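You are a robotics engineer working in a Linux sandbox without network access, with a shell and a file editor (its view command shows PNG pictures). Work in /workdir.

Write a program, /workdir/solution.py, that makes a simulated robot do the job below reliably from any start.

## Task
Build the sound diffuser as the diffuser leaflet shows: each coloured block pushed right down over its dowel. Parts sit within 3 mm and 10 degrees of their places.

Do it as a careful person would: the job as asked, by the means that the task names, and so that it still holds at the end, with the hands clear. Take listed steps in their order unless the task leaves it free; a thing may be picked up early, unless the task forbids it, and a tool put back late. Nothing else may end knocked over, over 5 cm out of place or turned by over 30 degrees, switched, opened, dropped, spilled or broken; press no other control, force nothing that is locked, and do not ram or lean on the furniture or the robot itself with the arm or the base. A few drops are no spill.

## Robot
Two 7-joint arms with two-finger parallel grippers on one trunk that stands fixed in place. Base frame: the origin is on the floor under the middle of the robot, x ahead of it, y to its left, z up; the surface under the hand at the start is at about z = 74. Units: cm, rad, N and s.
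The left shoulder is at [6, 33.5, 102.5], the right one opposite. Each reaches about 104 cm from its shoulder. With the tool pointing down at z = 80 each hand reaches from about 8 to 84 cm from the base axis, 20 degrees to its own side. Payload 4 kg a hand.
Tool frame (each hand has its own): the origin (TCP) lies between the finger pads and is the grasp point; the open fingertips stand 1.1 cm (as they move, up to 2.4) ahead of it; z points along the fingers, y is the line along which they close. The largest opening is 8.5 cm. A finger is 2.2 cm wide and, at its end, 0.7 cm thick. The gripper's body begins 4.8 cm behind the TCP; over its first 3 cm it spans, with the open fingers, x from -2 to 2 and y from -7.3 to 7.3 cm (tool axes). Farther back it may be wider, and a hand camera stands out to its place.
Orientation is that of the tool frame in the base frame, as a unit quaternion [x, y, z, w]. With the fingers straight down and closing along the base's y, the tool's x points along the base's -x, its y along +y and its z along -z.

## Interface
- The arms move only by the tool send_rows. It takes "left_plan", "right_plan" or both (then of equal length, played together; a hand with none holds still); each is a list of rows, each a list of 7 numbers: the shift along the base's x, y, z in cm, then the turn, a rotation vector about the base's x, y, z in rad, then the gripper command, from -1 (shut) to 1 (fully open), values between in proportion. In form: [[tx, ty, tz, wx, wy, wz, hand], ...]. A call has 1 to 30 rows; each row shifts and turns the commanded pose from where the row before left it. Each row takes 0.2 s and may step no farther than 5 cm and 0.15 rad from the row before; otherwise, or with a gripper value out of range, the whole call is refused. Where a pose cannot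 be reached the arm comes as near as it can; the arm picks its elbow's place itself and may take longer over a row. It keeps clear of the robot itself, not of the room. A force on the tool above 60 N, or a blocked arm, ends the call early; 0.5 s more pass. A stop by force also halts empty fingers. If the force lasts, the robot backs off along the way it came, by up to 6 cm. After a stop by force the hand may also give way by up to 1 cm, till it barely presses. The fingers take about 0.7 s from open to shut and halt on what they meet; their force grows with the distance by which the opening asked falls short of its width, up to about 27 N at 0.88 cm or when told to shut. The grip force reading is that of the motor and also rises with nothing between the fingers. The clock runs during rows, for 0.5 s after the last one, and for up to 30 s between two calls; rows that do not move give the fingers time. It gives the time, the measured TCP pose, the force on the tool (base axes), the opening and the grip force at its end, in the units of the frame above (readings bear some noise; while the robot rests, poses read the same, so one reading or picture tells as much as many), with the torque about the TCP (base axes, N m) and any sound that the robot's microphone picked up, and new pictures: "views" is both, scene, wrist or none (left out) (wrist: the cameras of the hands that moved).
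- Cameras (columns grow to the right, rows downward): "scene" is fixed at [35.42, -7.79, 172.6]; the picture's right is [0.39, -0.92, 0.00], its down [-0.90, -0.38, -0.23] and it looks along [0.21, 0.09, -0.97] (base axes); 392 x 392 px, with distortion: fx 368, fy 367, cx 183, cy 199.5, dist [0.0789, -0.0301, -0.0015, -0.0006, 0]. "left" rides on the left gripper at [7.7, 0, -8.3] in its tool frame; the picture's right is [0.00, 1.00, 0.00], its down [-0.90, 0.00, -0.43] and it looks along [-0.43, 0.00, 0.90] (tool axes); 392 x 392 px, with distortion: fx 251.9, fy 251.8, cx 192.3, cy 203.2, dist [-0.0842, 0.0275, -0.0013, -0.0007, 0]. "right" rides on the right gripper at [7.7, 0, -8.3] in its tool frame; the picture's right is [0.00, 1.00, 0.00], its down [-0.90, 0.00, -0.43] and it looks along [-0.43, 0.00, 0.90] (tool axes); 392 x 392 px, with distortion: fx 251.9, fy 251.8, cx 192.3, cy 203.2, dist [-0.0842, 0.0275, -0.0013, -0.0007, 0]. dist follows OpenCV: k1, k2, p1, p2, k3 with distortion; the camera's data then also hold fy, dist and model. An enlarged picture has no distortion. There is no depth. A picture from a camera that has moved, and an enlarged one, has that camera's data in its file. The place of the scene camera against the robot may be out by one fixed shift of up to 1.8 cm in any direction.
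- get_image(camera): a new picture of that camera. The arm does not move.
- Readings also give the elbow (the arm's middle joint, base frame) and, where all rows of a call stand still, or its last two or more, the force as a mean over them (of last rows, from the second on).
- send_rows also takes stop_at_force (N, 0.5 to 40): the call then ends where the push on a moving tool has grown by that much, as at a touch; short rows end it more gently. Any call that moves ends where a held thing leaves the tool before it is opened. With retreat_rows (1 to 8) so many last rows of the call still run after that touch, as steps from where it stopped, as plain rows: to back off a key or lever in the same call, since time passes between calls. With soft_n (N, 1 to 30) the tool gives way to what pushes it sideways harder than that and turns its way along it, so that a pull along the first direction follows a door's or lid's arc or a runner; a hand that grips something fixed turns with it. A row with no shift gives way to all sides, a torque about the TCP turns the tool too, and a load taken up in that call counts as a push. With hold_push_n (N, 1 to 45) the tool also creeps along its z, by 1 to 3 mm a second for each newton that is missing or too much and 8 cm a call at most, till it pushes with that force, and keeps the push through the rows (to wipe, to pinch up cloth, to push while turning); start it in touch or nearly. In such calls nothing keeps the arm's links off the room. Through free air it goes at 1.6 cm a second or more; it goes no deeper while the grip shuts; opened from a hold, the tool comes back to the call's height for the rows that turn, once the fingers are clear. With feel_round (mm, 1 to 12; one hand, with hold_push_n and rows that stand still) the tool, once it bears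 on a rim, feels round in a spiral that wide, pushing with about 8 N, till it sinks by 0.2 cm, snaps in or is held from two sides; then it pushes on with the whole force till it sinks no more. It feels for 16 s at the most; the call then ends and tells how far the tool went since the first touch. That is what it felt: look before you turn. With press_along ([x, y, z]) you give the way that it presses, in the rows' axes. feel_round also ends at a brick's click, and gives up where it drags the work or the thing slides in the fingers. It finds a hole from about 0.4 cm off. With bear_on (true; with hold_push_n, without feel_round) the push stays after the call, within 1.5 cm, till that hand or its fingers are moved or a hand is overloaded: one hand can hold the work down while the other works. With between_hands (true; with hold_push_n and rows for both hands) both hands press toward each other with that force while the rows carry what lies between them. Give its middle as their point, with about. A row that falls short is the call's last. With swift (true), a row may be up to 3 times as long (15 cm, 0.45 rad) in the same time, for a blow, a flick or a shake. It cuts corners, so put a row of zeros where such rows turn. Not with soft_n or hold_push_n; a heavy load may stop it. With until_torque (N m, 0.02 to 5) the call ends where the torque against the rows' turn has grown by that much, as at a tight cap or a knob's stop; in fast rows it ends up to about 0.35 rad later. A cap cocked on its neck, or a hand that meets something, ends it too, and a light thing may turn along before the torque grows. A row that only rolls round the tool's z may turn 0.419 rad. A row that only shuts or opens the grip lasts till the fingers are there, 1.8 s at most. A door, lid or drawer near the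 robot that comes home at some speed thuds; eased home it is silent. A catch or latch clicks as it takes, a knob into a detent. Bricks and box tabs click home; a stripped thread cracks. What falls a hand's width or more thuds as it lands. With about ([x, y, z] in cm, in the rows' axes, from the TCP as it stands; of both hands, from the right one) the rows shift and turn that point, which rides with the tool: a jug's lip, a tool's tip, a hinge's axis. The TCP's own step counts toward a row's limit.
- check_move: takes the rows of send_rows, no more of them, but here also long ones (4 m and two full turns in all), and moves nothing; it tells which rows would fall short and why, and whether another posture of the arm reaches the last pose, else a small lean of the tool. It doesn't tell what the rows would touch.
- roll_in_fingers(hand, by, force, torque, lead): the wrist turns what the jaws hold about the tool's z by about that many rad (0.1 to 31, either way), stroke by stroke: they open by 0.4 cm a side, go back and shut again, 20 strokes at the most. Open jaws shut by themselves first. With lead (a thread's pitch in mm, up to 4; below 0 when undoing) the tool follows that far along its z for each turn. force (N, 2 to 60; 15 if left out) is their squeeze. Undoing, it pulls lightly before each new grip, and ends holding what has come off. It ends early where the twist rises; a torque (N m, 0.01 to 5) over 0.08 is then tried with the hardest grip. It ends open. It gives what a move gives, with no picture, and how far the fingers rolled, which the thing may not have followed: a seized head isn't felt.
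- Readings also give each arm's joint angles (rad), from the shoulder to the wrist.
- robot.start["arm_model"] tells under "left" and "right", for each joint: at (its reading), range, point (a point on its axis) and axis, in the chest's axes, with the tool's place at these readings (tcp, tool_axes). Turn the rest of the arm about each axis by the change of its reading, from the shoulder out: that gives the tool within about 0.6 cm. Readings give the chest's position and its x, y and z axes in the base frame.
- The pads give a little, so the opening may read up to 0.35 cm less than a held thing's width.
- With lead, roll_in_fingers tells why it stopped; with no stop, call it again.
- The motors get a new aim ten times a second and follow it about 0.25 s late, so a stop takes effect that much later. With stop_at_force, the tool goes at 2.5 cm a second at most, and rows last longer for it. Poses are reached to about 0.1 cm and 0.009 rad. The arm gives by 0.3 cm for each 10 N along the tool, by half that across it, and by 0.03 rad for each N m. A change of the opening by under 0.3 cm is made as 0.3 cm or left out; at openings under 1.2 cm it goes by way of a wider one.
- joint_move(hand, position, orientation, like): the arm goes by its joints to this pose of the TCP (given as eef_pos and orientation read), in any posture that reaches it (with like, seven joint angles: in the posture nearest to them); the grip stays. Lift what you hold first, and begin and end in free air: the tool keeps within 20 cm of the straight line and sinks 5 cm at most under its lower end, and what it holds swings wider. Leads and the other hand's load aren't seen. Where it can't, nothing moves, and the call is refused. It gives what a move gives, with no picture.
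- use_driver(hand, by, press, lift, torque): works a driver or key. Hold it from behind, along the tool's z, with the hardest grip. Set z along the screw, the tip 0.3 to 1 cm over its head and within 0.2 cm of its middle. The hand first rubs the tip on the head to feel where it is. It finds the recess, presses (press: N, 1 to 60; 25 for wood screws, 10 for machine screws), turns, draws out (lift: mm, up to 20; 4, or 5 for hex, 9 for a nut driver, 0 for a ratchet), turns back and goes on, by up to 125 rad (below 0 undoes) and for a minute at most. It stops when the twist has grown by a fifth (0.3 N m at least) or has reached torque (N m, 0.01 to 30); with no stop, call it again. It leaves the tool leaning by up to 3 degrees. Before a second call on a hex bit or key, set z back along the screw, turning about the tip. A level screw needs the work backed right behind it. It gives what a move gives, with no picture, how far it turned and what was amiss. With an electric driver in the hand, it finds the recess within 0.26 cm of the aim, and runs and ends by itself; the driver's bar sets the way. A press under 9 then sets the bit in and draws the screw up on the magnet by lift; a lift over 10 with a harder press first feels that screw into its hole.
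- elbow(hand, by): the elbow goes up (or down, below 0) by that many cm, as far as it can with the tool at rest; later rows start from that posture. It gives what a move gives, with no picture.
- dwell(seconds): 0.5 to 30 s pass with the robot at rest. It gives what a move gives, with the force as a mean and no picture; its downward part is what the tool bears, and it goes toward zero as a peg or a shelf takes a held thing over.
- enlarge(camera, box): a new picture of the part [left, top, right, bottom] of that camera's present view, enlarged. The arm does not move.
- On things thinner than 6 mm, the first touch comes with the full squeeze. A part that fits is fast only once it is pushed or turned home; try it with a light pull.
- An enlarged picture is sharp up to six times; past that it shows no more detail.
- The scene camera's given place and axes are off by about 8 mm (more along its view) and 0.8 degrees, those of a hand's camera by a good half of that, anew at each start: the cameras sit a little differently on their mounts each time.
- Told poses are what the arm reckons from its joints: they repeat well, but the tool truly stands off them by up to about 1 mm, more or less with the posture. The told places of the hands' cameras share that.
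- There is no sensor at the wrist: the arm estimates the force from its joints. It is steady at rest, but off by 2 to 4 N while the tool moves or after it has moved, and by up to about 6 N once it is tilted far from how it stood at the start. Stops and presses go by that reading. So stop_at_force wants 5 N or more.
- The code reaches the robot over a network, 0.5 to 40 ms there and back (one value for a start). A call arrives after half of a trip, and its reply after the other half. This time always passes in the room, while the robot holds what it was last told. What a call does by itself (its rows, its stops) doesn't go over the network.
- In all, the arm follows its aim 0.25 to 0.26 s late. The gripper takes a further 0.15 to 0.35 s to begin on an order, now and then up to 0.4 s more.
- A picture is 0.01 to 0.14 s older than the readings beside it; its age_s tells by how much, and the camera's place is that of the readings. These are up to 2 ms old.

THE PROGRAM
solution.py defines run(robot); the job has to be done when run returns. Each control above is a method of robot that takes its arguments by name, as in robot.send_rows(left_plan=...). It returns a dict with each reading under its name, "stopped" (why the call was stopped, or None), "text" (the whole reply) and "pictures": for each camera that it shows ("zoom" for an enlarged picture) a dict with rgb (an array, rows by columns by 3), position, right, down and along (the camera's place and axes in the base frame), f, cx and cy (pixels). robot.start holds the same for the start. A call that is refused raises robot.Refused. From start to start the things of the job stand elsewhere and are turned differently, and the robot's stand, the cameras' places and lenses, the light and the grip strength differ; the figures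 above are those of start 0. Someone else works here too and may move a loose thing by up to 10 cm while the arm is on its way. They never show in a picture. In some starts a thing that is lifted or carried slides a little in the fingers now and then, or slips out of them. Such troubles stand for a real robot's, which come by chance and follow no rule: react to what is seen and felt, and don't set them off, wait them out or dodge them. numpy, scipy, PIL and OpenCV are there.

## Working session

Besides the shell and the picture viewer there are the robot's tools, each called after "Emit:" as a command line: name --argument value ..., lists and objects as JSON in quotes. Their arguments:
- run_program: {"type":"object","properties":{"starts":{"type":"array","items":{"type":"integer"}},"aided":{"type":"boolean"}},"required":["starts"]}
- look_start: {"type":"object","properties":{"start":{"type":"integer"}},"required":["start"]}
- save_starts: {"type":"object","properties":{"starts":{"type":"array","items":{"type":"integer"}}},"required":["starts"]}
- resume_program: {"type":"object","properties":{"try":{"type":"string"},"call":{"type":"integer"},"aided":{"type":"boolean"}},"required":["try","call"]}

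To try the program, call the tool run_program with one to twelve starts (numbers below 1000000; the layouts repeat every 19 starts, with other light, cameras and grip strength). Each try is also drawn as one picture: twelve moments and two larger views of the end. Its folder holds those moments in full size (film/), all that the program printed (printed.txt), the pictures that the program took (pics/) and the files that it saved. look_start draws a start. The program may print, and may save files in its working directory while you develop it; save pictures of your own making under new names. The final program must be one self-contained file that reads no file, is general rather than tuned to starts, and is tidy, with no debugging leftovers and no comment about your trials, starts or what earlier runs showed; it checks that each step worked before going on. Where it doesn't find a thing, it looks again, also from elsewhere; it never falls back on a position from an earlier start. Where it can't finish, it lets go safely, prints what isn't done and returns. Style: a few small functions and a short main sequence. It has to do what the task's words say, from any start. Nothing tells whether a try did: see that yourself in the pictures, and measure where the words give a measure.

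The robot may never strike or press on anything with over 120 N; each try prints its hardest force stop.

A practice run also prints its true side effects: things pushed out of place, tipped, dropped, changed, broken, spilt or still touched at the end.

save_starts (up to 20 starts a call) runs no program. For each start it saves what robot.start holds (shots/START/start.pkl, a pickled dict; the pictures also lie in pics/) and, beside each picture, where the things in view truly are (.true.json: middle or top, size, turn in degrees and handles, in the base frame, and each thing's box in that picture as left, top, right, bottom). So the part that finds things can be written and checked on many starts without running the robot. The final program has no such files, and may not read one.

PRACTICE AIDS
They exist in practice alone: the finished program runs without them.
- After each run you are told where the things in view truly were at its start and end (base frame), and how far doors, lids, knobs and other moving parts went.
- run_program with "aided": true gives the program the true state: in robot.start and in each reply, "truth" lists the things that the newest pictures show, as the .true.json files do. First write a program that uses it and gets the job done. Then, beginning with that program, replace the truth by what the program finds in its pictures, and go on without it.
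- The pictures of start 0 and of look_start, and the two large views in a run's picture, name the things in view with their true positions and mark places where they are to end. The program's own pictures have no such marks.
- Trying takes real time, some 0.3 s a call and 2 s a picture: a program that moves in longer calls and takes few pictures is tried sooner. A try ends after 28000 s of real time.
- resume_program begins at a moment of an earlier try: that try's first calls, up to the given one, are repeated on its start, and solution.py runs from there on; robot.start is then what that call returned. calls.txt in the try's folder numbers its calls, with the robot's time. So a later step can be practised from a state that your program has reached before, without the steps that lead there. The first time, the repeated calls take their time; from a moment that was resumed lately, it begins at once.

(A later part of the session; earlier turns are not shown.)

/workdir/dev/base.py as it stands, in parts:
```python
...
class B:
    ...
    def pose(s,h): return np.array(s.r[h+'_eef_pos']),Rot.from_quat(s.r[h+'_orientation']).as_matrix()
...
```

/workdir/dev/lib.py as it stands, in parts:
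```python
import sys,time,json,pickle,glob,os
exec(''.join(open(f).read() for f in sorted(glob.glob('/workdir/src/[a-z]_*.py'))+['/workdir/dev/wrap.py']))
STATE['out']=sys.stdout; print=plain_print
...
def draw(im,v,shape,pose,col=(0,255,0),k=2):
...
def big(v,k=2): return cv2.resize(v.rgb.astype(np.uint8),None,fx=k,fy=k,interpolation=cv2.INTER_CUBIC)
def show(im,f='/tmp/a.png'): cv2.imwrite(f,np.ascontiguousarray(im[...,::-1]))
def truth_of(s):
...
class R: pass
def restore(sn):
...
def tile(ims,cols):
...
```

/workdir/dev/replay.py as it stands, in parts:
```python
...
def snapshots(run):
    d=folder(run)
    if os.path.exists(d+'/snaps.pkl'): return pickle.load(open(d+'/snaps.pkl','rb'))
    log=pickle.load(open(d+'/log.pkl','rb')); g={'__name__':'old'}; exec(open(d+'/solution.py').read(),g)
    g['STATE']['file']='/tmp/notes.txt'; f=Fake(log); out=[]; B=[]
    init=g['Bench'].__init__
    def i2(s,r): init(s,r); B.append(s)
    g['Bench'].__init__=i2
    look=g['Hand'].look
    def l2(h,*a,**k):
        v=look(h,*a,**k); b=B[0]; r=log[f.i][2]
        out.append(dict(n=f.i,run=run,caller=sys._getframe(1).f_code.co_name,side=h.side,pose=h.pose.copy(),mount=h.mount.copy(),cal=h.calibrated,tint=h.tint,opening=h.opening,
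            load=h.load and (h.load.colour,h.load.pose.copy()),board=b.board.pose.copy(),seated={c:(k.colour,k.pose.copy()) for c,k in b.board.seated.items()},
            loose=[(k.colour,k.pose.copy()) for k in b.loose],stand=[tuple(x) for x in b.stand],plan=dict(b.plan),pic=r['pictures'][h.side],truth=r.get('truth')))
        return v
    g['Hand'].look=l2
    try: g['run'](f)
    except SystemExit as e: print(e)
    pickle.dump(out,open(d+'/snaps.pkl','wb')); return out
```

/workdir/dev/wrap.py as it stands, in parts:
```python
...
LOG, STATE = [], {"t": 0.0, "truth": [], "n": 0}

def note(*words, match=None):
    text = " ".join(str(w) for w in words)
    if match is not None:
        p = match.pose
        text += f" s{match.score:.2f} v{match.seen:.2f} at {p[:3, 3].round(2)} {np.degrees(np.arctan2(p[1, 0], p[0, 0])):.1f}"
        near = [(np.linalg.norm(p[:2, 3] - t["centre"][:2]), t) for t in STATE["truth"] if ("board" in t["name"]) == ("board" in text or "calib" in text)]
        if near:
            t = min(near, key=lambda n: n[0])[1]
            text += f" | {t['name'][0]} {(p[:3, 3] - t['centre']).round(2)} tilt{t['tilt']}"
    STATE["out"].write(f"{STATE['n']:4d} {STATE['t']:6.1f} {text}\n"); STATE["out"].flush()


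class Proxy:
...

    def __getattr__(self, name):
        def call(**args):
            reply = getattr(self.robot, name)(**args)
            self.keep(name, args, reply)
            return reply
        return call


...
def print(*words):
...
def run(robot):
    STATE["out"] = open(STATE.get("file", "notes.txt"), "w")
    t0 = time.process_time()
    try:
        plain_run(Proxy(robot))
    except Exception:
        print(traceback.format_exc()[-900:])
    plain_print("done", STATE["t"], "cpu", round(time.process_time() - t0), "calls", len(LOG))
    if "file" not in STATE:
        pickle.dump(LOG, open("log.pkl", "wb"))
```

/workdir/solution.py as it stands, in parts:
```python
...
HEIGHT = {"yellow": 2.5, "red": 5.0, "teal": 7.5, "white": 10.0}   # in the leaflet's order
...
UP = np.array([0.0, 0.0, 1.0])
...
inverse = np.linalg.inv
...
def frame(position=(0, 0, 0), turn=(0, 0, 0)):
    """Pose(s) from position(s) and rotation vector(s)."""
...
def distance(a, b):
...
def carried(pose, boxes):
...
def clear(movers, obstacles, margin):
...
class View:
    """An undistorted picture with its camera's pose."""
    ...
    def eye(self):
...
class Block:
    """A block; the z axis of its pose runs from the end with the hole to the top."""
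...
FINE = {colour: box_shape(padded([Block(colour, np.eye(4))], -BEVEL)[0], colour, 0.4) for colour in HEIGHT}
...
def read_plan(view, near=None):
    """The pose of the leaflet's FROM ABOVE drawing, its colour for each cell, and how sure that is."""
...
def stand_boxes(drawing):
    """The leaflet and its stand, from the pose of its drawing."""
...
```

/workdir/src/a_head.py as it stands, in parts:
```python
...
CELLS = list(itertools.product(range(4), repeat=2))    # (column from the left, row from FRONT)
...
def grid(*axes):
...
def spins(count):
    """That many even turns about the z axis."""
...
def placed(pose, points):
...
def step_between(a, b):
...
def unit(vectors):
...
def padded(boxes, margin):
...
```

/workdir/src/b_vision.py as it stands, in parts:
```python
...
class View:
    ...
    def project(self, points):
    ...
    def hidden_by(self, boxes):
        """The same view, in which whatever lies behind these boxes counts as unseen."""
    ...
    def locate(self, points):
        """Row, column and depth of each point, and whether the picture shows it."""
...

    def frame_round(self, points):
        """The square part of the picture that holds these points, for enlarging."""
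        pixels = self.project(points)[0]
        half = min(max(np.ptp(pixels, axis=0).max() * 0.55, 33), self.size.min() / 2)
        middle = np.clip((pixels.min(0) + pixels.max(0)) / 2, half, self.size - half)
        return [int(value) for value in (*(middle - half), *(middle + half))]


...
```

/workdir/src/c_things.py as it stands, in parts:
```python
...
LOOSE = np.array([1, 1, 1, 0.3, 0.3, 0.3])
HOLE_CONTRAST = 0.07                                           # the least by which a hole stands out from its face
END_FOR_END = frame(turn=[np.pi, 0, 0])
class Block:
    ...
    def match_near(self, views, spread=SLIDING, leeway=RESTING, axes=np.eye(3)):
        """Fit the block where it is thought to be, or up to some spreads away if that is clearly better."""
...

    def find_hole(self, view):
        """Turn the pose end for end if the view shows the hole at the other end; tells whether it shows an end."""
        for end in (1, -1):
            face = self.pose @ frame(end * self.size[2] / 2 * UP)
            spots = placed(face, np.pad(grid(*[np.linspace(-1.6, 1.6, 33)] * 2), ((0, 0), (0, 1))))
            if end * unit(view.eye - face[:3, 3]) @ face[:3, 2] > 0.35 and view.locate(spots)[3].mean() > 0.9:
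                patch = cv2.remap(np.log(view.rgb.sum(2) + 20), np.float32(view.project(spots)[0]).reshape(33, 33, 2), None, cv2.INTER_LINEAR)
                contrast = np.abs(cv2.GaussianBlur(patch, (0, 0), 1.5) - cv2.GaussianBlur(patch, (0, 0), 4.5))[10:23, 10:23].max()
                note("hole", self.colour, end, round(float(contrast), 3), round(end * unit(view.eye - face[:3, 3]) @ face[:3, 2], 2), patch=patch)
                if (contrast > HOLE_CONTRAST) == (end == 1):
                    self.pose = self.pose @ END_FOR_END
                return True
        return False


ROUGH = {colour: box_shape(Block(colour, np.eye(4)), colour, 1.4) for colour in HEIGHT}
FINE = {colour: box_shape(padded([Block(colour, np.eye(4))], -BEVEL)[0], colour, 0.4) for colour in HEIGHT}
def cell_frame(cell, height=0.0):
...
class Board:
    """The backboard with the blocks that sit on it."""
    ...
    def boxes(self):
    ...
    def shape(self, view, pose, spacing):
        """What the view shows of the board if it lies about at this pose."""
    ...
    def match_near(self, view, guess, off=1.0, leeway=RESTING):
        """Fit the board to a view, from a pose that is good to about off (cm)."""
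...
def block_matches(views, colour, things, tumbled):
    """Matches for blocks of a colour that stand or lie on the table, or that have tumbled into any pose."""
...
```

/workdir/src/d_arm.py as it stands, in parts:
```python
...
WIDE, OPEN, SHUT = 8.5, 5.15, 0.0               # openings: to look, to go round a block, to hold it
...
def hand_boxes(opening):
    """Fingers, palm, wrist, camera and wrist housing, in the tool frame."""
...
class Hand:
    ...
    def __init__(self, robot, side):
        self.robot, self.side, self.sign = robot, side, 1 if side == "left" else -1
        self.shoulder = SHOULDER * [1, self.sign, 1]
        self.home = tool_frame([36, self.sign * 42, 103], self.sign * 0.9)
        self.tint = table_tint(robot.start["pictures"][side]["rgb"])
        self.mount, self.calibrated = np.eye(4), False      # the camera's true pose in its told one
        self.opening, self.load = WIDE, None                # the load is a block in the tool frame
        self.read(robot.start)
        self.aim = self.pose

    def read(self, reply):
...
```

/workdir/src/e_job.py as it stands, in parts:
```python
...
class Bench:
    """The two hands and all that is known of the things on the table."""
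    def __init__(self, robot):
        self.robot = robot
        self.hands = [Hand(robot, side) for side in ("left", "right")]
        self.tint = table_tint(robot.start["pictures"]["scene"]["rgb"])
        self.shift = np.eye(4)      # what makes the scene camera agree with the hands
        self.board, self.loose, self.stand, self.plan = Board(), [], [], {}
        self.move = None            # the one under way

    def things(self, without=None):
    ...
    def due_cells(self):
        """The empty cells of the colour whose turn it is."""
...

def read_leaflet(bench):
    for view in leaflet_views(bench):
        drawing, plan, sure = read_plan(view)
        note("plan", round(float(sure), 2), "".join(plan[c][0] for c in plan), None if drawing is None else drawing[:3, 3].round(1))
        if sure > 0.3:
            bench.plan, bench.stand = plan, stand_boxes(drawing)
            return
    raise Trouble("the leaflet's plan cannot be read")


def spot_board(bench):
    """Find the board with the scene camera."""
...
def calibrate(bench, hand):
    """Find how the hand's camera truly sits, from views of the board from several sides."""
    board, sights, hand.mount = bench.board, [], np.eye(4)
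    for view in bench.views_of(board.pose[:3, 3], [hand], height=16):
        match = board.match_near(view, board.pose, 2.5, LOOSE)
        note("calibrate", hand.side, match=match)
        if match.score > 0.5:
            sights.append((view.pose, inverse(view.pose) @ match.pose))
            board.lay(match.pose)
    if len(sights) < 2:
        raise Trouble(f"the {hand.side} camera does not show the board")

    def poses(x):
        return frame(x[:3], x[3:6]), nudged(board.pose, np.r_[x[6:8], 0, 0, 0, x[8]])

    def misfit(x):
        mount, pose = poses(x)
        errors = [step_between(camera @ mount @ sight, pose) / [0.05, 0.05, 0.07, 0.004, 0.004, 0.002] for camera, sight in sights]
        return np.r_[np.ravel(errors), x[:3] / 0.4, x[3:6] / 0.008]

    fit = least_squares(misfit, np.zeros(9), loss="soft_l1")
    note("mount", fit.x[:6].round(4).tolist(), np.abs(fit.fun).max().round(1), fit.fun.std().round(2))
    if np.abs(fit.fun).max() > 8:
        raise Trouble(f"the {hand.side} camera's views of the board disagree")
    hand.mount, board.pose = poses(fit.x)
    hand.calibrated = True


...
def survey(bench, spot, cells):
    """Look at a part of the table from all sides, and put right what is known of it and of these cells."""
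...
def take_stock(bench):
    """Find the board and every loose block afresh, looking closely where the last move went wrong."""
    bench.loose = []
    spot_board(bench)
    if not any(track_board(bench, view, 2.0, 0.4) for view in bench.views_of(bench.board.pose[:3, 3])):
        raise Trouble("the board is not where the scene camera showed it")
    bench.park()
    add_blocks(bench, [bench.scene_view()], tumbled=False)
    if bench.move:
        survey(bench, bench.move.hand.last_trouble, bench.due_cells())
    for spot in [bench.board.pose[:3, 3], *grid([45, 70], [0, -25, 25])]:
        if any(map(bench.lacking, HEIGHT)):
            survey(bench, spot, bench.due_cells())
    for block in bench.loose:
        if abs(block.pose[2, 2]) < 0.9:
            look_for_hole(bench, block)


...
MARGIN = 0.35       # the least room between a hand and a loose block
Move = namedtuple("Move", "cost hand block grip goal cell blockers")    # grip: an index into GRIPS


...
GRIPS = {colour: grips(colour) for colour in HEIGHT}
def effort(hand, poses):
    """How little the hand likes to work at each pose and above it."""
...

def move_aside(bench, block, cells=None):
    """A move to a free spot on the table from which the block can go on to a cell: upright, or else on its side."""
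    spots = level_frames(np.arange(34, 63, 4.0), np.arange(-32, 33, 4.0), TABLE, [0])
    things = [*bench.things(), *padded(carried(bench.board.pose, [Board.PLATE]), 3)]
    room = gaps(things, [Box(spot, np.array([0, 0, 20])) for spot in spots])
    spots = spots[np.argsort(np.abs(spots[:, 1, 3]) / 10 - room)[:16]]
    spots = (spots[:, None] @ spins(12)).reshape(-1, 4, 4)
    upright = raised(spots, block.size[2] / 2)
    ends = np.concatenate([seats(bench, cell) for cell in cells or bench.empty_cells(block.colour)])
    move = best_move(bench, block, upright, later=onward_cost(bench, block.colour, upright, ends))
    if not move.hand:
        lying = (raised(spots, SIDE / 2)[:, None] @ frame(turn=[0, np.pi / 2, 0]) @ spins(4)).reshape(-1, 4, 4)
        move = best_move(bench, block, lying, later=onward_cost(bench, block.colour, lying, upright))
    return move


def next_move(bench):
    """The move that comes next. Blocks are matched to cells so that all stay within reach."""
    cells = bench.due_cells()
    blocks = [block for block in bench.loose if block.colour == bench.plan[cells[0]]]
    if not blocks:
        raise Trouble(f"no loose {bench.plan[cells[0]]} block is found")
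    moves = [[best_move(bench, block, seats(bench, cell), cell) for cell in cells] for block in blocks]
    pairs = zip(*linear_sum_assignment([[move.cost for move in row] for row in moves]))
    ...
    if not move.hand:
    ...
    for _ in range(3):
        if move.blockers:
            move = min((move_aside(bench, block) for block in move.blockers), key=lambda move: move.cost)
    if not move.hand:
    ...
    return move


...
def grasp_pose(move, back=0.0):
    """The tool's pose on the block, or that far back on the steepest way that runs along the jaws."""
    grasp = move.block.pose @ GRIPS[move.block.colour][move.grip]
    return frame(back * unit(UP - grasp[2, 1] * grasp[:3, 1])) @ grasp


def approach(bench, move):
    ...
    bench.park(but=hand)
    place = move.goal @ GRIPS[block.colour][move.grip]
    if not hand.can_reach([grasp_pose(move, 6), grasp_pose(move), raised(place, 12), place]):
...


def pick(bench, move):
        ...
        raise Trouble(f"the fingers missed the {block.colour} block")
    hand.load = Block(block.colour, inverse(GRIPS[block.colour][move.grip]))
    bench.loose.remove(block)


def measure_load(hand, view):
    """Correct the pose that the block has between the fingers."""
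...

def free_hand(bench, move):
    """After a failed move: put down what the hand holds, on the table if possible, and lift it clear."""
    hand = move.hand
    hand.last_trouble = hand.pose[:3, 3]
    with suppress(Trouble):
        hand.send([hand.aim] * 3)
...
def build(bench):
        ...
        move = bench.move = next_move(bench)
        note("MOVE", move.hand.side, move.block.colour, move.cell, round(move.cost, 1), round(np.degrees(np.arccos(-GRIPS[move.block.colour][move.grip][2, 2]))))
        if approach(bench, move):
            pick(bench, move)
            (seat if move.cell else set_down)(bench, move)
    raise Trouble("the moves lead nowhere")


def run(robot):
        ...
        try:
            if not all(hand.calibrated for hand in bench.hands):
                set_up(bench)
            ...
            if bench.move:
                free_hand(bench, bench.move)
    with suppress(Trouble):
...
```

```bash
cd /workdir && python - <<'EOF'
p='/workdir/src/e_job.py'; s=open(p).read()
s=s.replace('''    read_leaflet(bench)
    spot_board(bench)
    for hand in bench.hands:
        calibrate(bench, hand)
    measured = bench.board.pose
    told = spot_board(bench)
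    if distance(measured, told) < 4:
        bench.shift = measured @ inverse(told) @ bench.shift
        bench.stand = carried(bench.shift, bench.stand)
''','''    read_leaflet(bench)
    told = spot_board(bench)
    for hand in bench.hands:
        calibrate(bench, hand)
    bench.shift = bench.board.pose @ inverse(told)
    bench.stand, bench.ready = carried(bench.shift, bench.stand), True
''')
s=s.replace("    hand.calibrated = True\n","")
s=s.replace("if not all(hand.calibrated for hand in bench.hands):","if not bench.ready:")
s=s.replace('''        self.shift = np.eye(4)      # what makes the scene camera agree with the hands
''','''        self.shift, self.ready = np.eye(4), False       # the shift makes the scene camera agree with the hands
''')
s=s.replace('''        self.move = None            # the one under way
''','''        self.move, self.mishap = None, None             # the move under way, and where the last one went wrong
''')
s=s.replace('''    if bench.move:
        survey(bench, bench.move.hand.last_trouble, bench.due_cells())''','''    if bench.mishap is not None:
        survey(bench, bench.mishap, bench.due_cells())''')
s=s.replace('''def free_hand(bench, move):
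    """After a failed move: put down what the hand holds, on the table if possible, and lift it clear."""
    hand = move.hand
    hand.last_trouble = hand.pose[:3, 3]
''','''def abandon_move(bench):
    """Put down what the hand holds, on the table if possible, and lift it clear."""
    move, hand = bench.move, bench.move.hand
    bench.move, bench.mishap = None, hand.pose[:3, 3]
''').replace("free_hand(bench, bench.move)","abandon_move(bench)")
s=s.replace('''            (seat if move.cell else set_down)(bench, move)
''','''            (seat if move.cell else set_down)(bench, move)
        bench.move = None
''')
open(p,'w').write(s)
p='/workdir/src/d_arm.py'; s=open(p).read()
s=s.replace("self.mount, self.calibrated = np.eye(4), False      # the","self.mount = np.eye(4)                              # the")
open(p,'w').write(s)

p='/workdir/dev/wrap.py'; s=open(p).read()
s=s.replace('''def note(*words, match=None):
    text = " ".join(str(w) for w in words)''','''CHAOS = 0.0
EXTRA = []


def note(*words, match=None, patch=None):
    text = " ".join(str(w) for w in words)
    if patch is not None:
        EXTRA.append((STATE["n"], text, patch))''')
s=s.replace('''            reply = getattr(self.robot, name)(**args)
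''','''            drop = name == "send_rows" and CHAOS and self.sabotage(args)
            reply = getattr(self.robot, name)(**args)
            if drop:
                reply["stopped"] = "CHAOS: the held thing left the tool"
''')
s=s.replace('''    def __getattr__(self, name):''','''    def sabotage(self, args):
        """Practice only: opens the fingers in the middle of a carry."""
        key = [k for k in args if k.endswith("_plan")][0]
        rows = args[key]
        if "rng" not in STATE:
            STATE["rng"], STATE["drops"] = np.random.default_rng(int(self.start["pictures"]["scene"]["rgb"].sum())), 0
        if rows[0][6] > -1 or len(args) > 1 or np.abs(np.array(rows)[:, :3]).sum() < 1.5 or STATE["drops"] >= 5 or STATE["rng"].random() > CHAOS:
            return False
        STATE["drops"] += 1
        k = min(int(STATE["rng"].integers(len(rows))) + 1, 24)
        args[key] = rows[:k] + [r[:6] + [0.2] for r in (rows[k:] + [[0] * 7] * 3)[:3]]
        return True

    def __getattr__(self, name):''')
s=s.replace('''pickle.dump(LOG, open("log.pkl", "wb"))''','''pickle.dump(LOG, open("log.pkl", "wb"))
        pickle.dump(EXTRA, open("extra.pkl", "wb"))''')
open(p,'w').write(s)
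p='/workdir/dev/replay.py'; s=open(p).read()
s=s.replace("cal=h.calibrated,","").replace("g['STATE']['file']='/tmp/notes.txt';","g['STATE']['file']='/tmp/notes.txt'; g['CHAOS']=0;").replace("board=b.board.pose.copy()","board=copy.copy(b.board.pose)")
open(p,'w').write(s)
EOF
cat > dev/build.sh <<'EOF'
#!/bin/bash
cd /workdir; cat src/[a-z]_*.py dev/wrap.py | sed "s/^CHAOS = 0.0/CHAOS = ${1:-0.0}/" > solution.py; python -c "import solution"
EOF
cat > dev/t2.py <<'EOF'
# offline planning on true layouts; with "fall" as first word some blocks lie or stand on their heads
exec(open('/workdir/dev/lib.py').read())
fall=sys.argv[1]=='fall'
for s in map(int,sys.argv[1+fall:]):
    rng=np.random.default_rng(s)
    r=R(); r.start=pickle.load(open(f'/workdir/shots/{s%19}/start.pkl','rb')); b=Bench(r)
    d,b.plan,_=read_plan(View(r.start['pictures']['scene'],b.tint)); b.stand=stand_boxes(d)
    for t in truth_of(s%19):
        if 'board' in t['name']: b.board.pose=frame([*t['centre'][:2],75.2],np.radians(t['yaw'])*UP)
        elif 'block' in t['name']: c=t['name'].split()[0]; b.loose.append(Block(c,frame([*t['centre'][:2],74+HEIGHT[c]/2],np.radians(t['yaw'])*UP)))
    for h in b.hands: h.aim=h.home
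    out=[]; t0=time.time(); fallen=set()
    try:
        while b.due_cells():
            m=next_move(b); c=m.block.colour
            if fall and c not in fallen and rng.random()<0.5:
                fallen.add(c); kind=rng.random()<0.75
                for _ in range(100):
                    p=frame([*(m.block.pose[:2,3]+rng.normal(size=2)*4),74+(2 if kind else HEIGHT[c]/2)],rng.uniform(0,6.3)*UP)@frame(turn=[0,np.pi/2 if kind else np.pi,0])
                    if clear([Block(c,p)],b.things(m.block),0): break
                m.block.pose=p; out.append(f'<{c} {"lies" if kind else "head"} {p[:2,3].round()}>'); continue
            b.loose.remove(m.block); g=GRIPS[c][m.grip]
            tag=f'{m.hand.side[0]}{np.degrees(np.arccos(-(m.block.pose@g)[2,2])):.0f}/{np.degrees(np.arccos(-(m.goal@g)[2,2].clip(-1,1))):.0f}({m.cost:.0f})'
            if m.cell: b.board.seated[m.cell]=Block(c,inverse(b.board.pose)@m.goal); out.append(tag if m.cost>8 or not fall else '.')
            else: b.loose.append(Block(c,m.goal)); out.append(f'[{c[0]} {"up" if m.goal[2,2]>.9 else "side"} {tag}]')
            if len(out)>50: break
            for h in b.hands: h.aim=h.home
            m.hand.aim=m.goal@g
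    except Trouble as e: out.append('!!!'+str(e))
    print(s,b.board.pose[:2,3],' '.join(out),round(time.time()-t0,1),flush=True)
EOF
dev/build.sh && (python dev/t2.py fall 0 1 2 3 4 5 6 7 8 9 > /tmp/o1 2>&1 & python dev/t2.py fall 10 11 12 13 14 15 16 17 18 > /tmp/o2 2>&1; wait; cat /tmp/o1 /tmp/o2)
```

```text
0 [68.8 -2.7] . <yellow lies [39. 10.]> . . [w up l20/20(4)] l45/45(14) . . . [w up r10/10(3)] <red head [ 58. -22.]> [r side r45/45(22)] [w up r0/0(1)] r45/45(14) . <teal lies [ 61. -25.]> . . r60/30(13) . . <white head [73. 24.]> [w side l45/45(22)] r35/55(13) !!!no loose white block is found 1.3
1 [56.1 -7.2] . . <yellow head [ 44. -18.]> . [y side l45/45(22)] <white lies [72. -3.]> l45/45(13) <red head [56. 13.]> . . . [r side r45/45(22)] r45/45(13) <teal lies [ 64. -23.]> . . . [t up l25/65(16)] . . . !!!no hand can get at the white block 1.3
2 [48.2  0.3] <yellow lies [60. 12.]> . . . <red lies [54. 19.]> [t up l0/0(1)] <teal lies [69.  8.]> [t up l0/0(1)] [t up l0/0(1)] [t up l0/0(1)] [t up l0/0(1)] [t up l0/0(1)] [t up l0/0(1)] [t up l0/0(1)] [t up l0/0(1)] [t up l0/0(1)] [t up l0/0(1)] [t up l0/0(1)] [t up l0/0(1)] [t up l0/0(1)] [t up l0/0(1)] [t up l0/0(1)] [t up l0/0(1)] [t up l0/0(1)] [t up l0/0(1)] [t up l0/0(1)] [t up l0/0(1)] [t up l0/0(1)] [t up l0/0(1)] [t up l0/0(1)] [t up l0/0(1)] [t up l0/0(1)] [t up l0/0(1)] [t up l0/0(1)] [t up l0/0(1)] [t up l0/0(1)] [t up l0/0(1)] [t up l0/0(1)] [t up l0/0(1)] [t up l0/0(1)] [t up l0/0(1)] [t up l0/0(1)] [t up l0/0(1)] [t up l0/0(1)] [t up l0/0(1)] [t up l0/0(1)] [t up l0/0(1)] [t up l0/0(1)] [t up l0/0(1)] [t up l0/0(1)] [t up l0/0(1)] 3.4
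3 [ 68.5 -10.3] <yellow lies [ 53. -38.]> . . . <teal lies [ 71. -28.]> [t up r0/0(2)] <white lies [ 82. -25.]> [t side r0/0(14)] !!!no hand can get at the white block 1.0
4 [67.2 -1.6] . . . <yellow lies [ 46. -14.]> [t up r0/0(1)] l45/45(12) . . <red lies [ 62. -33.]> . [t up r0/0(2)] r45/45(12) . <teal lies [ 39. -19.]> . . [t side l0/0(12)] l45/45(13) <white lies [70. 15.]> . . [w side l10/10(12)] l25/65(19) !!!no loose white block is found 1.2
5 [72.7 -2.7] . . . <yellow lies [50.  6.]> [y up l35/55(19)] . <red head [58. 24.]> . . . [r side l45/45(23)] [w up r10/10(4)] r45/45(11) . . <teal lies [68. 23.]> . r45/45(12) <white head [ 40. -14.]> . . [w side l45/45(22)] l45/45(11) !!!no loose white block is found 1.1
6 [64.  -1.2] . <yellow lies [42. 26.]> . . [y side r10/10(13)] [t up r10/10(2)] r45/45(15) <red lies [ 52. -23.]> . . . [t up r0/0(2)] r35/55(14) . <teal lies [47. -5.]> . . l45/45(12) <white lies [ 75. -19.]> . . r45/45(11) !!!no loose white block is found 1.3
7 [66.  -1.4] . . . <yellow lies [ 48. -18.]> [r up r0/0(1)] r60/30(12) <red lies [43. -8.]> . . . l45/45(12) . . . . . . <white lies [ 72. -18.]> [w side r10/10(13)] l25/65(14) !!!no loose white block is found 1.0
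8 [49.5 -0.4] <yellow head [41. 17.]> . . . [y side r45/45(21)] l45/45(13) <red lies [68. 26.]> . . . l45/45(12) <teal lies [69. 13.]> . . . [t side l10/10(13)] r25/65(19) <white lies [77. -8.]> . . r35/55(14) !!!no loose white block is found 1.2
/workdir/dev/t2.py:23: RuntimeWarning: invalid value encountered in arccos
  tag=f'{m.hand.side[0]}{np.degrees(np.arccos(-(m.block.pose@g)[2,2])):.0f}/{np.degrees(np.arccos(-(m.goal@g)[2,2].clip(-1,1))):.0f}({m.cost:.0f})'
9 [44.2 10.2] . <yellow lies [52. -9.]> . . [r up r0/0(1)] r45/45(15) . <red lies [ 42. -18.]> . . r45/45(12) . . . <teal lies [74.  5.]> [w up l10/10(5)] l45/45(12) . . . !!!no loose white block is found 0.9
/workdir/dev/t2.py:23: RuntimeWarning: invalid value encountered in arccos
  tag=f'{m.hand.side[0]}{np.degrees(np.arccos(-(m.block.pose@g)[2,2])):.0f}/{np.degrees(np.arccos(-(m.goal@g)[2,2].clip(-1,1))):.0f}({m.cost:.0f})'
10 [66.5 -1.3] . <yellow head [46. -2.]> . . [y side r45/45(22)] l45/45(12) . . <red head [57. 19.]> . [r side r45/45(22)] [t up r0/0(1)] [w up r10/10(3)] r45/45(13) . <teal lies [66. 19.]> . . l60/30(13) . <white head [80. 27.]> . !!!no hand can get at the white block 1.3
11 [61.7 -6.1] <yellow lies [ 50. -23.]> . . . [r up r0/0(2)] <red lies [ 41. -19.]> l45/45(12) . . . l45/45(13) . . <teal lies [67. 22.]> . r45/45(11) . . . !!!no loose white block is found 1.0
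12 [ 55.5 -11. ] <yellow head [50.  8.]> . . . [y side r45/45(22)] [r up r0/0(1)] [t up r0/0(2)] <red lies [ 76. -16.]> r45/45(12) . . . [r side r10/10(14)] l60/30(13) <teal lies [37. -9.]> . . . [t side r0/0(11)] r45/45(11) . <white head [ 77. -25.]> . [w side r45/45(23)] l45/45(12) !!!no loose white block is found 1.5
13 [61.2 -3.1] . . . <yellow lies [55. 23.]> [r up l0/0(2)] [t up l0/0(1)] <red head [66. 19.]> <white lies [67. 30.]> [w up l20/20(4)] [t up l20/20(5)] [r side r45/45(23)] l25/65(16) . . . l60/30(13) . . . <teal lies [ 67. -21.]> r45/45(11) . . l35/55(15) !!!no loose white block is found 1.8
14 [70.7 -5.2] . <yellow lies [36. -0.]> . . [t up l10/10(3)] [w up l30/30(7)] l45/45(16) <red lies [54.  5.]> . . . [r side r0/0(12)] <teal lies [51. 15.]> l45/45(18) . . . l25/65(15) . <white lies [ 80. -23.]> . !!!no hand can get at the white block 1.2
15 [53.9  4.1] . . <yellow lies [ 58. -24.]> . r45/45(11) <red lies [ 66. -14.]> . . . [r side r0/0(11)] r45/45(11) . <teal lies [75. 15.]> . . [w up l10/10(3)] l45/45(11) <white head [39. 27.]> . . [w side r45/45(22)] l25/65(15) !!!no loose white block is found 1.1
16 [62.9 -1. ] . <yellow lies [52. 12.]> . . [t up l0/0(2)] [w up l20/20(4)] l35/55(19) <red head [53. 16.]> . . . [r side l45/45(22)] r60/30(13) . . . [w up r10/10(2)] <teal lies [ 76. -22.]> !!!no hand can get at the teal block 1.1
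17 [67.   0.2] . <yellow lies [38. -3.]> . . r45/45(13) <red lies [ 55. -16.]> . . . l35/55(13) . <teal head [ 63. -17.]> . . [t side r55/35(23)] r45/45(13) <white lies [ 73. -16.]> . . l45/45(11) !!!no loose white block is found 1.2
18 [65.  -2.3] <yellow lies [ 42. -31.]> . . . r45/45(12) . . . <red lies [ 63. -29.]> [r side r0/0(12)] r45/45(13) . . <teal lies [63. 15.]> . l25/65(13) <white lies [70. 24.]> . . [w side l0/0(15)] r45/45(12) !!!no loose white block is found 1.1
```

```bash
cd /workdir && python - <<'EOF'
p='/workdir/src/e_job.py'; s=open(p).read()
s=s.replace('''def move_aside(bench, block, cells=None):''','''def move_aside(bench, block, cells=None, keep_free=()):''')
s=s.replace('''    things = [*bench.things(), *padded(carried(bench.board.pose, [Board.PLATE]), 3)]''','''    things = [*bench.things(), *keep_free, *padded(carried(bench.board.pose, [Board.PLATE]), 3)]''')
s=s.replace('''            move = min((move_aside(bench, block) for block in move.blockers), key=lambda move: move.cost)''','''            swept = [box for pose in (move.block.pose, move.goal) for box in carried(pose @ move.hold, hand_boxes(OPEN))]
            move = min((move_aside(bench, block, keep_free=swept) for block in move.blockers), key=lambda move: move.cost)''')
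s=s.replace('''Move = namedtuple("Move", "cost hand block grip goal cell blockers")    # grip: an index into GRIPS
''','''

class Move(namedtuple("Move", "cost hand block grip goal cell blockers")):
    """A hand takes a block by one of its GRIPS to a goal, in a cell or on the table; blockers are in the way."""

    @property
    def hold(self):
        return GRIPS[self.block.colour][self.grip]
''')
s=s.replace("move.block.pose @ GRIPS[move.block.colour][move.grip]","move.block.pose @ move.hold").replace("move.goal @ GRIPS[block.colour][move.grip]","move.goal @ move.hold").replace("inverse(GRIPS[block.colour][move.grip])","inverse(move.hold)").replace("-GRIPS[move.block.colour][move.grip][2, 2]","-move.hold[2, 2]")
open(p,'w').write(s)
EOF
cat > dev/t7.py <<'EOF'
# a fallen block near its own place, the lower colours seated: does the planner get it home?
exec(open('/workdir/dev/lib.py').read())
tot={}
for s in map(int,sys.argv[1:]):
    rng=np.random.default_rng(s)
    r=R(); r.start=pickle.load(open(f'/workdir/shots/{s%19}/start.pkl','rb')); b=Bench(r)
    d,b.plan,_=read_plan(View(r.start['pictures']['scene'],b.tint)); b.stand=stand_boxes(d); all_=[]
    for t in truth_of(s%19):
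        if 'board' in t['name']: b.board.pose=frame([*t['centre'][:2],75.2],np.radians(t['yaw'])*UP)
        elif 'block' in t['name']: c=t['name'].split()[0]; all_.append((c,frame([*t['centre'][:2],74+HEIGHT[c]/2],np.radians(t['yaw'])*UP)))
    for h in b.hands: h.aim=h.home
    for k,(c,p0) in enumerate(all_):
        b.board.seated={cell:Block(b.plan[cell],cell_frame(cell,HEIGHT[b.plan[cell]]/2)) for cell in CELLS if HEIGHT[b.plan[cell]]<HEIGHT[c]}
        b.loose=[Block(*q) for j,q in enumerate(all_) if j!=k and (HEIGHT[q[0]]>HEIGHT[c])]
        kind=rng.random()<0.85 or c=='white'
        for _ in range(200):
            p=frame([*(p0[:2,3]+rng.normal(size=2)*4),74+(2 if kind else HEIGHT[c]/2)],rng.uniform(0,6.3)*UP)@frame(turn=[0,np.pi/2 if kind else np.pi,0])
            if clear([Block(c,p)],b.things(),0): break
        b.loose.append(Block(c,p)); n=0; out=[]; err=None
        try:
            while n<9:
                m=next_move(b); n+=1; b.loose.remove(m.block); out.append(m.block.colour[0]+('S' if m.cell else 'u' if m.goal[2,2]>.9 else 'l'))
                if m.cell: break
                b.loose.append(Block(m.block.colour,m.goal))
            else: err='loop'
        except Trouble as e: err=str(e)
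        tot.setdefault(c,[]).append(n if not err else 99)
        if err:
            blk=Block(c,p); picks=p@GRIPS[c]; ef=np.min([effort(h,picks) for h in b.hands],0); ok=np.flatnonzero(np.isfinite(ef)); body=hand_boxes(OPEN)
            print(s,c,p[:2,3].round(),'axis',p[:2,2].round(1),err,out,'reach',len(ok),'stand-ok',sum(clear(carried(picks[g],body),padded(b.stand,.5),.15) for g in ok),'board-ok',sum(clear(carried(picks[g],body),b.board.boxes(),.15) for g in ok),flush=True)
for c in tot: print(c,np.unique(tot[c],return_counts=True))
EOF
(python dev/t7.py 0 1 2 3 4 5 6 7 8 9 > /tmp/o1 2>&1 & python dev/t7.py 10 11 12 13 14 15 16 17 18 > /tmp/o2 2>&1; wait; cat /tmp/o1 /tmp/o2)
```

```text
0 white [77. 14.] axis [0.1 1. ] no hand can get at the white block [] reach 2 stand-ok 0 board-ok 0
1 white [70. -3.] axis [-0.6 -0.8] no hand can get at the white block [] reach 2 stand-ok 2 board-ok 0
1 white [ 69. -11.] axis [0.2 1. ] no hand can get at the white block [] reach 9 stand-ok 9 board-ok 0
3 white [82. -0.] axis [ 0.9 -0.5] no hand can get at the white block [] reach 5 stand-ok 5 board-ok 0
5 white [ 76. -17.] axis [ 0.3 -0.9] no hand can get at the white block [] reach 3 stand-ok 2 board-ok 0
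8 white [82. 20.] axis [-0.  1.] no hand can get at the white block [] reach 0 stand-ok 0 board-ok 0
yellow (array([1, 2, 3, 4]), array([24, 12,  2,  2]))
red (array([1, 2, 3]), array([17, 22,  1]))
teal (array([1, 2]), array([18, 22]))
white (array([ 1,  2, 99]), array([13, 11,  6]))
10 white [76. 14.] axis [0.3 0.9] no hand can get at the white block [] reach 3 stand-ok 3 board-ok 0
11 teal [77. -1.] axis [ 0.4 -0.9] no hand can get at the teal block [] reach 4 stand-ok 1 board-ok 2
11 white [77. 19.] axis [-0. -1.] no hand can get at the white block [] reach 0 stand-ok 0 board-ok 0
11 white [ 76. -13.] axis [ 0.2 -1. ] no hand can get at the white block [] reach 3 stand-ok 0 board-ok 0
13 white [ 75. -13.] axis [-1.  -0.2] no hand can get at the white block [] reach 6 stand-ok 6 board-ok 0
14 white [ 80. -20.] axis [ 1.  -0.1] no hand can get at the white block [] reach 6 stand-ok 6 board-ok 0
yellow (array([1, 2, 3, 5, 7]), array([12, 21,  1,  1,  1]))
red (array([1, 2, 3]), array([13, 18,  5]))
teal (array([ 1,  2,  3, 99]), array([16, 17,  2,  1]))
white (array([ 1,  2, 99]), array([ 8, 14,  5]))
```

```bash
cd /workdir && cat > dev/t8.py <<'EOF'
# load measurement and hole contrast on recorded looks
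exec(open('/workdir/dev/lib.py').read())
import io
for run in sys.argv[1:]:
    STATE['out']=io.StringIO(); L=[]; EXTRA.clear(); t0=time.time()
    for sn in snapshots(run):
        if sn['caller']=='seat' and sn['load']:
            b,h,v=restore(sn); p0=h.load.pose.copy(); measure_load(h,v); p=h.pose@h.load.pose
            t=min([t for t in sn['truth'] if 'block' in t['name']],key=lambda t:np.linalg.norm(p[:3,3]-t['centre']))
            e=p[:3,3]-t['centre']; L.append(np.abs(e).max())
            if L[-1]>0.2 or np.abs(step_between(p0,h.load.pose)).max()>0.3: print(sn['n'],e,STATE['out'].getvalue().splitlines()[-1])
        if sn['caller']=='approach':
            b,h,v=restore(sn); k=min(b.loose,key=lambda k:distance(k.pose,h.pose)); m=k.match_near([v]); k.pose=m.pose
            if m.score>0.5: k.find_hole(v)
    print(run,'load err',np.round(L,2),'\n   hole',[float(e[1].split()[3]) for e in EXTRA],round(time.time()-t0))
EOF
(python dev/t8.py 8:5 8:1 8:2 > /tmp/o1 2>&1 & python dev/t8.py 8:9 8:14 7 > /tmp/o2 2>&1; wait; cat /tmp/o1 /tmp/o2)
```

```text
42 [-0.032 -0.032  0.046]   42    0.0 load [-0.151 -0.063  0.464  0.     0.031 -0.   ] s0.88 v0.89 at [65.17 -8.83 84.45] -3.3 | y [-0.03 -0.03  0.05] tilt1
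133 [-0.186  0.041  0.243]  133    0.0 load [ 0.385 -0.152  1.317  0.     0.324 -0.   ] s0.80 v0.88 at [69.41 -4.66 80.04] -3.8 | r [-0.19  0.04  0.24] tilt11
302 [-4.314  0.385  9.75 ]  302    0.0 load [ 0.007 -0.067 -0.06   0.001 -0.002  0.001] s0.79 v0.93 at [69.49 -9.02 88.65] 84.9 | y [ 3.89 -0.22 12.25] tilt0
8:5 load err [0.05 0.08 0.05 0.09 0.03 0.24 0.03 0.05 0.03 0.05 0.09 0.1  0.16 0.09 9.75 0.1 ] 
   hole [0.055, 0.04, 0.034, 0.044, 0.049, 0.156, 0.048, 0.043, 0.043, 0.056, 0.049, 0.055, 0.071, 0.072, 0.12, 0.139, 0.04, 0.066, 0.095, 0.083] 3
217 [-4.169  0.022  9.71 ]  217    0.0 load [-0.02   0.103  0.04   0.004 -0.007 -0.001] s0.69 v0.92 at [ 54.03 -14.08  88.61] 0.4 | y [ 0.03 -4.08 12.21] tilt0
8:1 load err [0.07 0.05 0.1  0.02 0.08 0.01 0.04 0.14 0.12 0.08 0.07 0.1  9.71 0.06 0.16 0.09] 
   hole [0.038, 0.045, 0.043, 0.035, 0.039, 0.053, 0.037, 0.06, 0.039, 0.041, 0.047, 0.068, 0.055, 0.032, 0.051, 0.282] 3
60 [ 0.027  0.238 -0.014]   60    0.0 load [-0.037  0.112  0.025 -0.001 -0.016  0.001] s0.81 v0.89 at [42.53 -5.66 78.89] -0.3 | y [ 0.03  0.24 -0.01] tilt0
119 [-0.12 -0.18 -0.04]  119    0.0 load [ 0.08  -0.135  0.409  0.    -0.006  0.001] s0.91 v0.91 at [54.58 -6.38 83.36] 88.3 | r [-0.12 -0.18 -0.04] tilt0
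8:2 load err [0.24 0.12 0.14 0.14 0.18 0.15 0.17 0.13 0.15] 
   hole [0.055, 0.043, 0.039, 0.031, 0.053, 0.055, 0.056, 0.041, 0.044, 0.11, 0.06] 2
237 [-0.11  -4.124  9.716]  237    0.0 load [-0.089 -0.001  0.015  0.006 -0.001 -0.003] s0.85 v0.89 at [51.49  7.48 88.62] -3.4 | t [-0.11 -4.12  9.72] tilt0
8:9 load err [0.12 0.1  0.14 0.07 0.08 0.14 0.16 0.1  0.14 0.07 0.07 0.12 0.1  9.72 0.03 0.03 0.13] 
   hole [0.034, 0.037, 0.038, 0.027, 0.054, 0.065, 0.033, 0.047, 0.054, 0.06, 0.099, 0.039, 0.034, 0.064, 0.038, 0.075, 0.031, 0.031] 3
102 [0.112 0.032 0.092]  102    0.0 load [ 0.208 -0.03   0.575  0.001  0.025 -0.001] s0.88 v0.86 at [77.11  1.53 84.29] 93.8 | y [0.11 0.03 0.09] tilt2
173 [ 0.016  0.113 -0.036]  173    0.0 load [-0.029 -0.061  0.505  0.     0.023 -0.   ] s0.83 v0.91 at [ 77.92 -10.79  85.66] -86.1 | r [ 0.02  0.11 -0.04] tilt1
277 [ 0.459 -4.115  9.721]  277    0.0 load [-0.078  0.041 -0.014  0.002  0.003 -0.001] s0.75 v0.91 at [77.76 -6.92 88.62] 93.3 | t [ 0.46 -4.12  9.72] tilt0
8:14 load err [0.11 0.11 0.08 0.11 0.12 0.07 0.16 0.11 0.16 0.1  0.15 0.16 0.11 0.11 9.72 0.05] 
   hole [0.042, 0.041, 0.052, 0.039, 0.048, 0.057, 0.042, 0.042, 0.042, 0.045, 0.038, 0.053, 0.083, 0.038, 0.093, 0.103, 0.073, 0.066] 3
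65 [ 0.115 -0.1    0.018]   65    0.0 load [-0.212 -0.085  0.424  0.     0.043  0.   ] s0.84 v0.88 at [67.71 -1.   78.42] -4.8 | y [ 0.11 -0.1   0.02] tilt2
264 [-4.226  0.471 12.085]  264    0.0 load [-0.    -0.06  -0.029 -0.005  0.001  0.002] s0.68 v0.92 at [65.27 -9.83 90.99] 82.0 | y [ 3.97 -0.63 14.59] tilt0
7 load err [ 0.18  0.11  0.11  0.14  0.09  0.1   0.1   0.12  0.14  0.15  0.08  0.08  0.02  0.1  12.09  0.17  0.08] 
   hole [0.046, 0.045, 0.041, 0.048, 0.05, 0.046, 0.034, 0.039, 0.043, 0.047, 0.08, 0.068, 0.052, 0.08, 0.058, 0.038, 0.073] 3
```

```bash
cd /workdir && cat > /tmp/h.py <<'EOF'
exec(open('/workdir/dev/lib.py').read())
import io
STATE['out']=io.StringIO()
for run in ('8:5','8:1','8:2','8:9','8:14'):
    for sn in snapshots(run):
        if sn['caller']=='approach':
            b,h,v=restore(sn); k=min(b.loose,key=lambda k:distance(k.pose,h.pose)); m=k.match_near([v]); k.pose=m.pose
            if m.score>0.5: k.find_hole(v)
E=sorted(EXTRA,key=lambda e:-float(e[1].split()[3]))[:20]; EXTRA.clear()
S={sn['n']:sn for sn in snapshots('8:9')}
views=[restore(S[n])[2] for n in (357,360,363,366,370,373,376,379)]
b=restore(S[357])[0]; b.board.pose=b.board.match_near(views[0],b.board.pose,2.5).pose; b.board.seated[(0,2)]=Block('white',cell_frame((0,2),5))
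m=block_matches([v.hidden_by(b.things()) for v in views[:4]],'white',b.things(),True)[0]
for v in views: Block('white',m.pose).find_hole(v)
ims=[]
for e in E+EXTRA:
    im=cv2.resize(((e[2]-np.median(e[2]))*200+128).clip(0,255).astype(np.uint8),(130,130)); im=np.dstack([im]*3).copy(); cv2.putText(im,' '.join(e[1].split()[1:]),(0,10),0,0.35,(255,255,0)); ims.append(im)
T=tile(ims,8)
sn=[s for s in snapshots('8:5') if s['n']==133][0]; b,h,v=restore(sn); measure_load(h,v); im=big(v,2); draw(im,v,FINE['red'],h.pose@h.load.pose)
show(np.vstack([T,np.pad(im[250:650],((0,0),(0,T.shape[1]-784),(0,0)))]))
EOF
python /tmp/h.py
```

```text
(no output)
```

View /tmp/a.png

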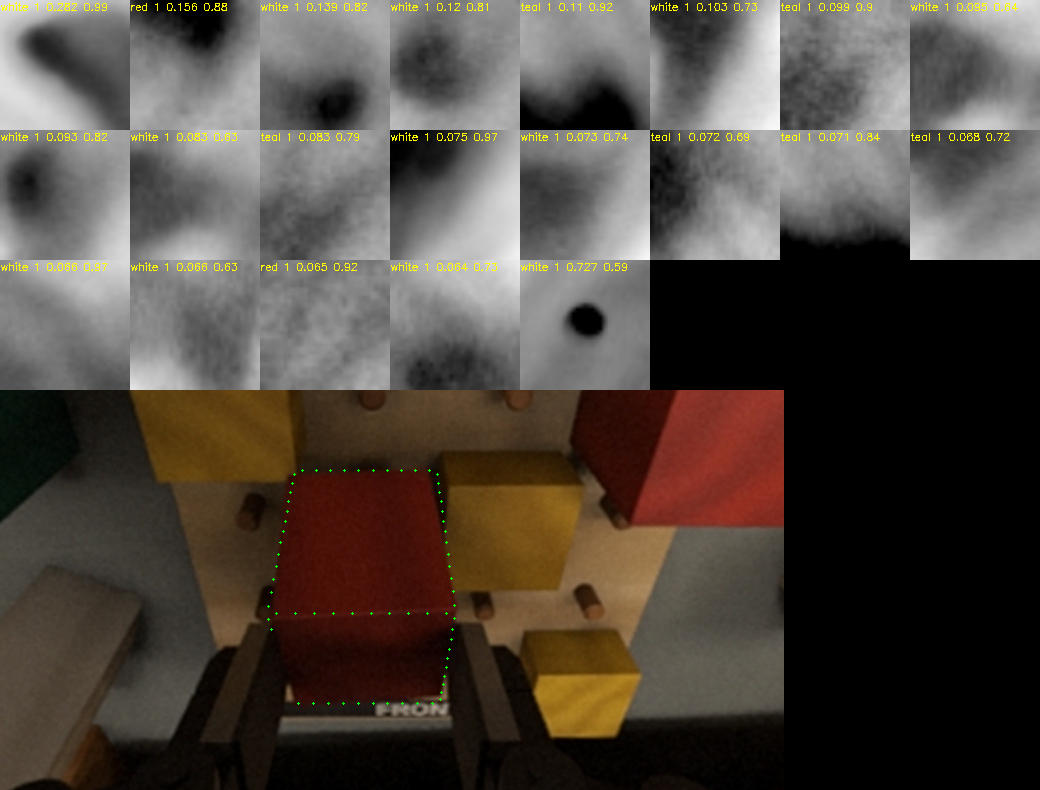

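```bash
cd /workdir && python - <<'EOF'
p='/workdir/src/c_things.py'; s=open(p).read()
i=s.index('    def find_hole'); j=s.index('ROUGH = {')
s=s[:i]+'''    def find_hole(self, view):
        """Turn the pose end for end if the view shows the hole at the other end; tells whether it shows an end."""
        middles = np.pad(grid(*[np.linspace(-0.3, 0.3, 7)] * 2), ((0, 0), (0, 1)))
        for end in (1, -1):
            face = self.pose @ frame(end * self.size[2] / 2 * UP)
            inner, outer = (placed(face, middles[:, None] + radius * spins(16)[:, :3, 0]) for radius in (0.25, 0.62))
            if end * unit(view.eye - face[:3, 3]) @ face[:3, 2] > 0.4 and view.locate(outer)[3].all():
                rim = np.median(np.abs(view.light_at(outer) - view.light_at(inner)), 1).max()
                note("hole", self.colour, end, round(float(rim), 3), round(end * unit(view.eye - face[:3, 3]) @ face[:3, 2], 2), patch=view.light_at(placed(face, np.pad(grid(*[np.linspace(-1.6, 1.6, 33)] * 2), ((0, 0), (0, 1)))).reshape(33, 33, 3)))
                if (rim > HOLE_CONTRAST) == (end == 1):
                    self.pose = self.pose @ END_FOR_END
                return True
        return False


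'''+s[j:]
s=s.replace("HOLE_CONTRAST = 0.07 ","HOLE_CONTRAST = 0.16 ")
open(p,'w').write(s)
p='/workdir/src/b_vision.py'; s=open(p).read()
s=s.replace('''    def frame_round''','''    def light_at(self, points):
        return cv2.remap(np.log(self.rgb.sum(2) + 20), np.float32(self.project(points)[0]), None, cv2.INTER_LINEAR)

    def frame_round''')
open(p,'w').write(s)
EOF
python dev/t8.py 8:5 8:1 8:9 8:14 | grep hole; dev/build.sh
```

```text
   hole [0.07, 0.052, 0.047, 0.056, 0.064, 0.149, 0.041, 0.078, 0.04, 0.06, 0.074, 0.067, 0.098, 0.119, 0.108, 0.102, 0.091, 0.057, 0.111, 0.089] 4
   hole [0.048, 0.055, 0.055, 0.04, 0.055, 0.058, 0.033, 0.053, 0.046, 0.044, 0.06, 0.072, 0.129, 0.044, 0.095, 0.186] 3
   hole [0.043, 0.047, 0.069, 0.039, 0.058, 0.087, 0.041, 0.046, 0.107, 0.063, 0.116, 0.08, 0.038, 0.153, 0.065, 0.147] 4
   hole [0.055, 0.054, 0.066, 0.054, 0.064, 0.094, 0.044, 0.093, 0.053, 0.063, 0.053, 0.12, 0.109, 0.061, 0.087, 0.177, 0.118, 0.1] 3
```

```bash
cd /workdir && python - <<'EOF'
p='/workdir/src/c_things.py'; s=open(p).read()
s=s.replace('''                rim = np.median(np.abs(view.light_at(outer) - view.light_at(inner)), 1).max()
''','''                across = (view.light_at(outer) - view.light_at(inner)).reshape(-1, 2, 8).mean(1)
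                rim = np.abs(np.median(across, 1)).max()
''').replace("HOLE_CONTRAST = 0.16 ","HOLE_CONTRAST = 0.12 ")
open(p,'w').write(s)
EOF
python dev/t8.py 8:5 8:1 8:9 8:14 | grep hole; dev/build.sh
```

```text
   hole [0.071, 0.044, 0.045, 0.059, 0.062, 0.106, 0.037, 0.056, 0.037, 0.055, 0.055, 0.076, 0.043, 0.107, 0.084, 0.064, 0.055, 0.062, 0.109, 0.075] 4
   hole [0.042, 0.058, 0.061, 0.053, 0.047, 0.059, 0.037, 0.078, 0.043, 0.042, 0.055, 0.061, 0.039, 0.041, 0.049, 0.255] 3
   hole [0.044, 0.051, 0.04, 0.035, 0.041, 0.061, 0.038, 0.033, 0.065, 0.075, 0.09, 0.051, 0.029, 0.061, 0.049, 0.034] 4
   hole [0.061, 0.053, 0.063, 0.044, 0.036, 0.076, 0.038, 0.065, 0.038, 0.065, 0.057, 0.085, 0.091, 0.048, 0.036, 0.133, 0.092, 0.087] 3
```

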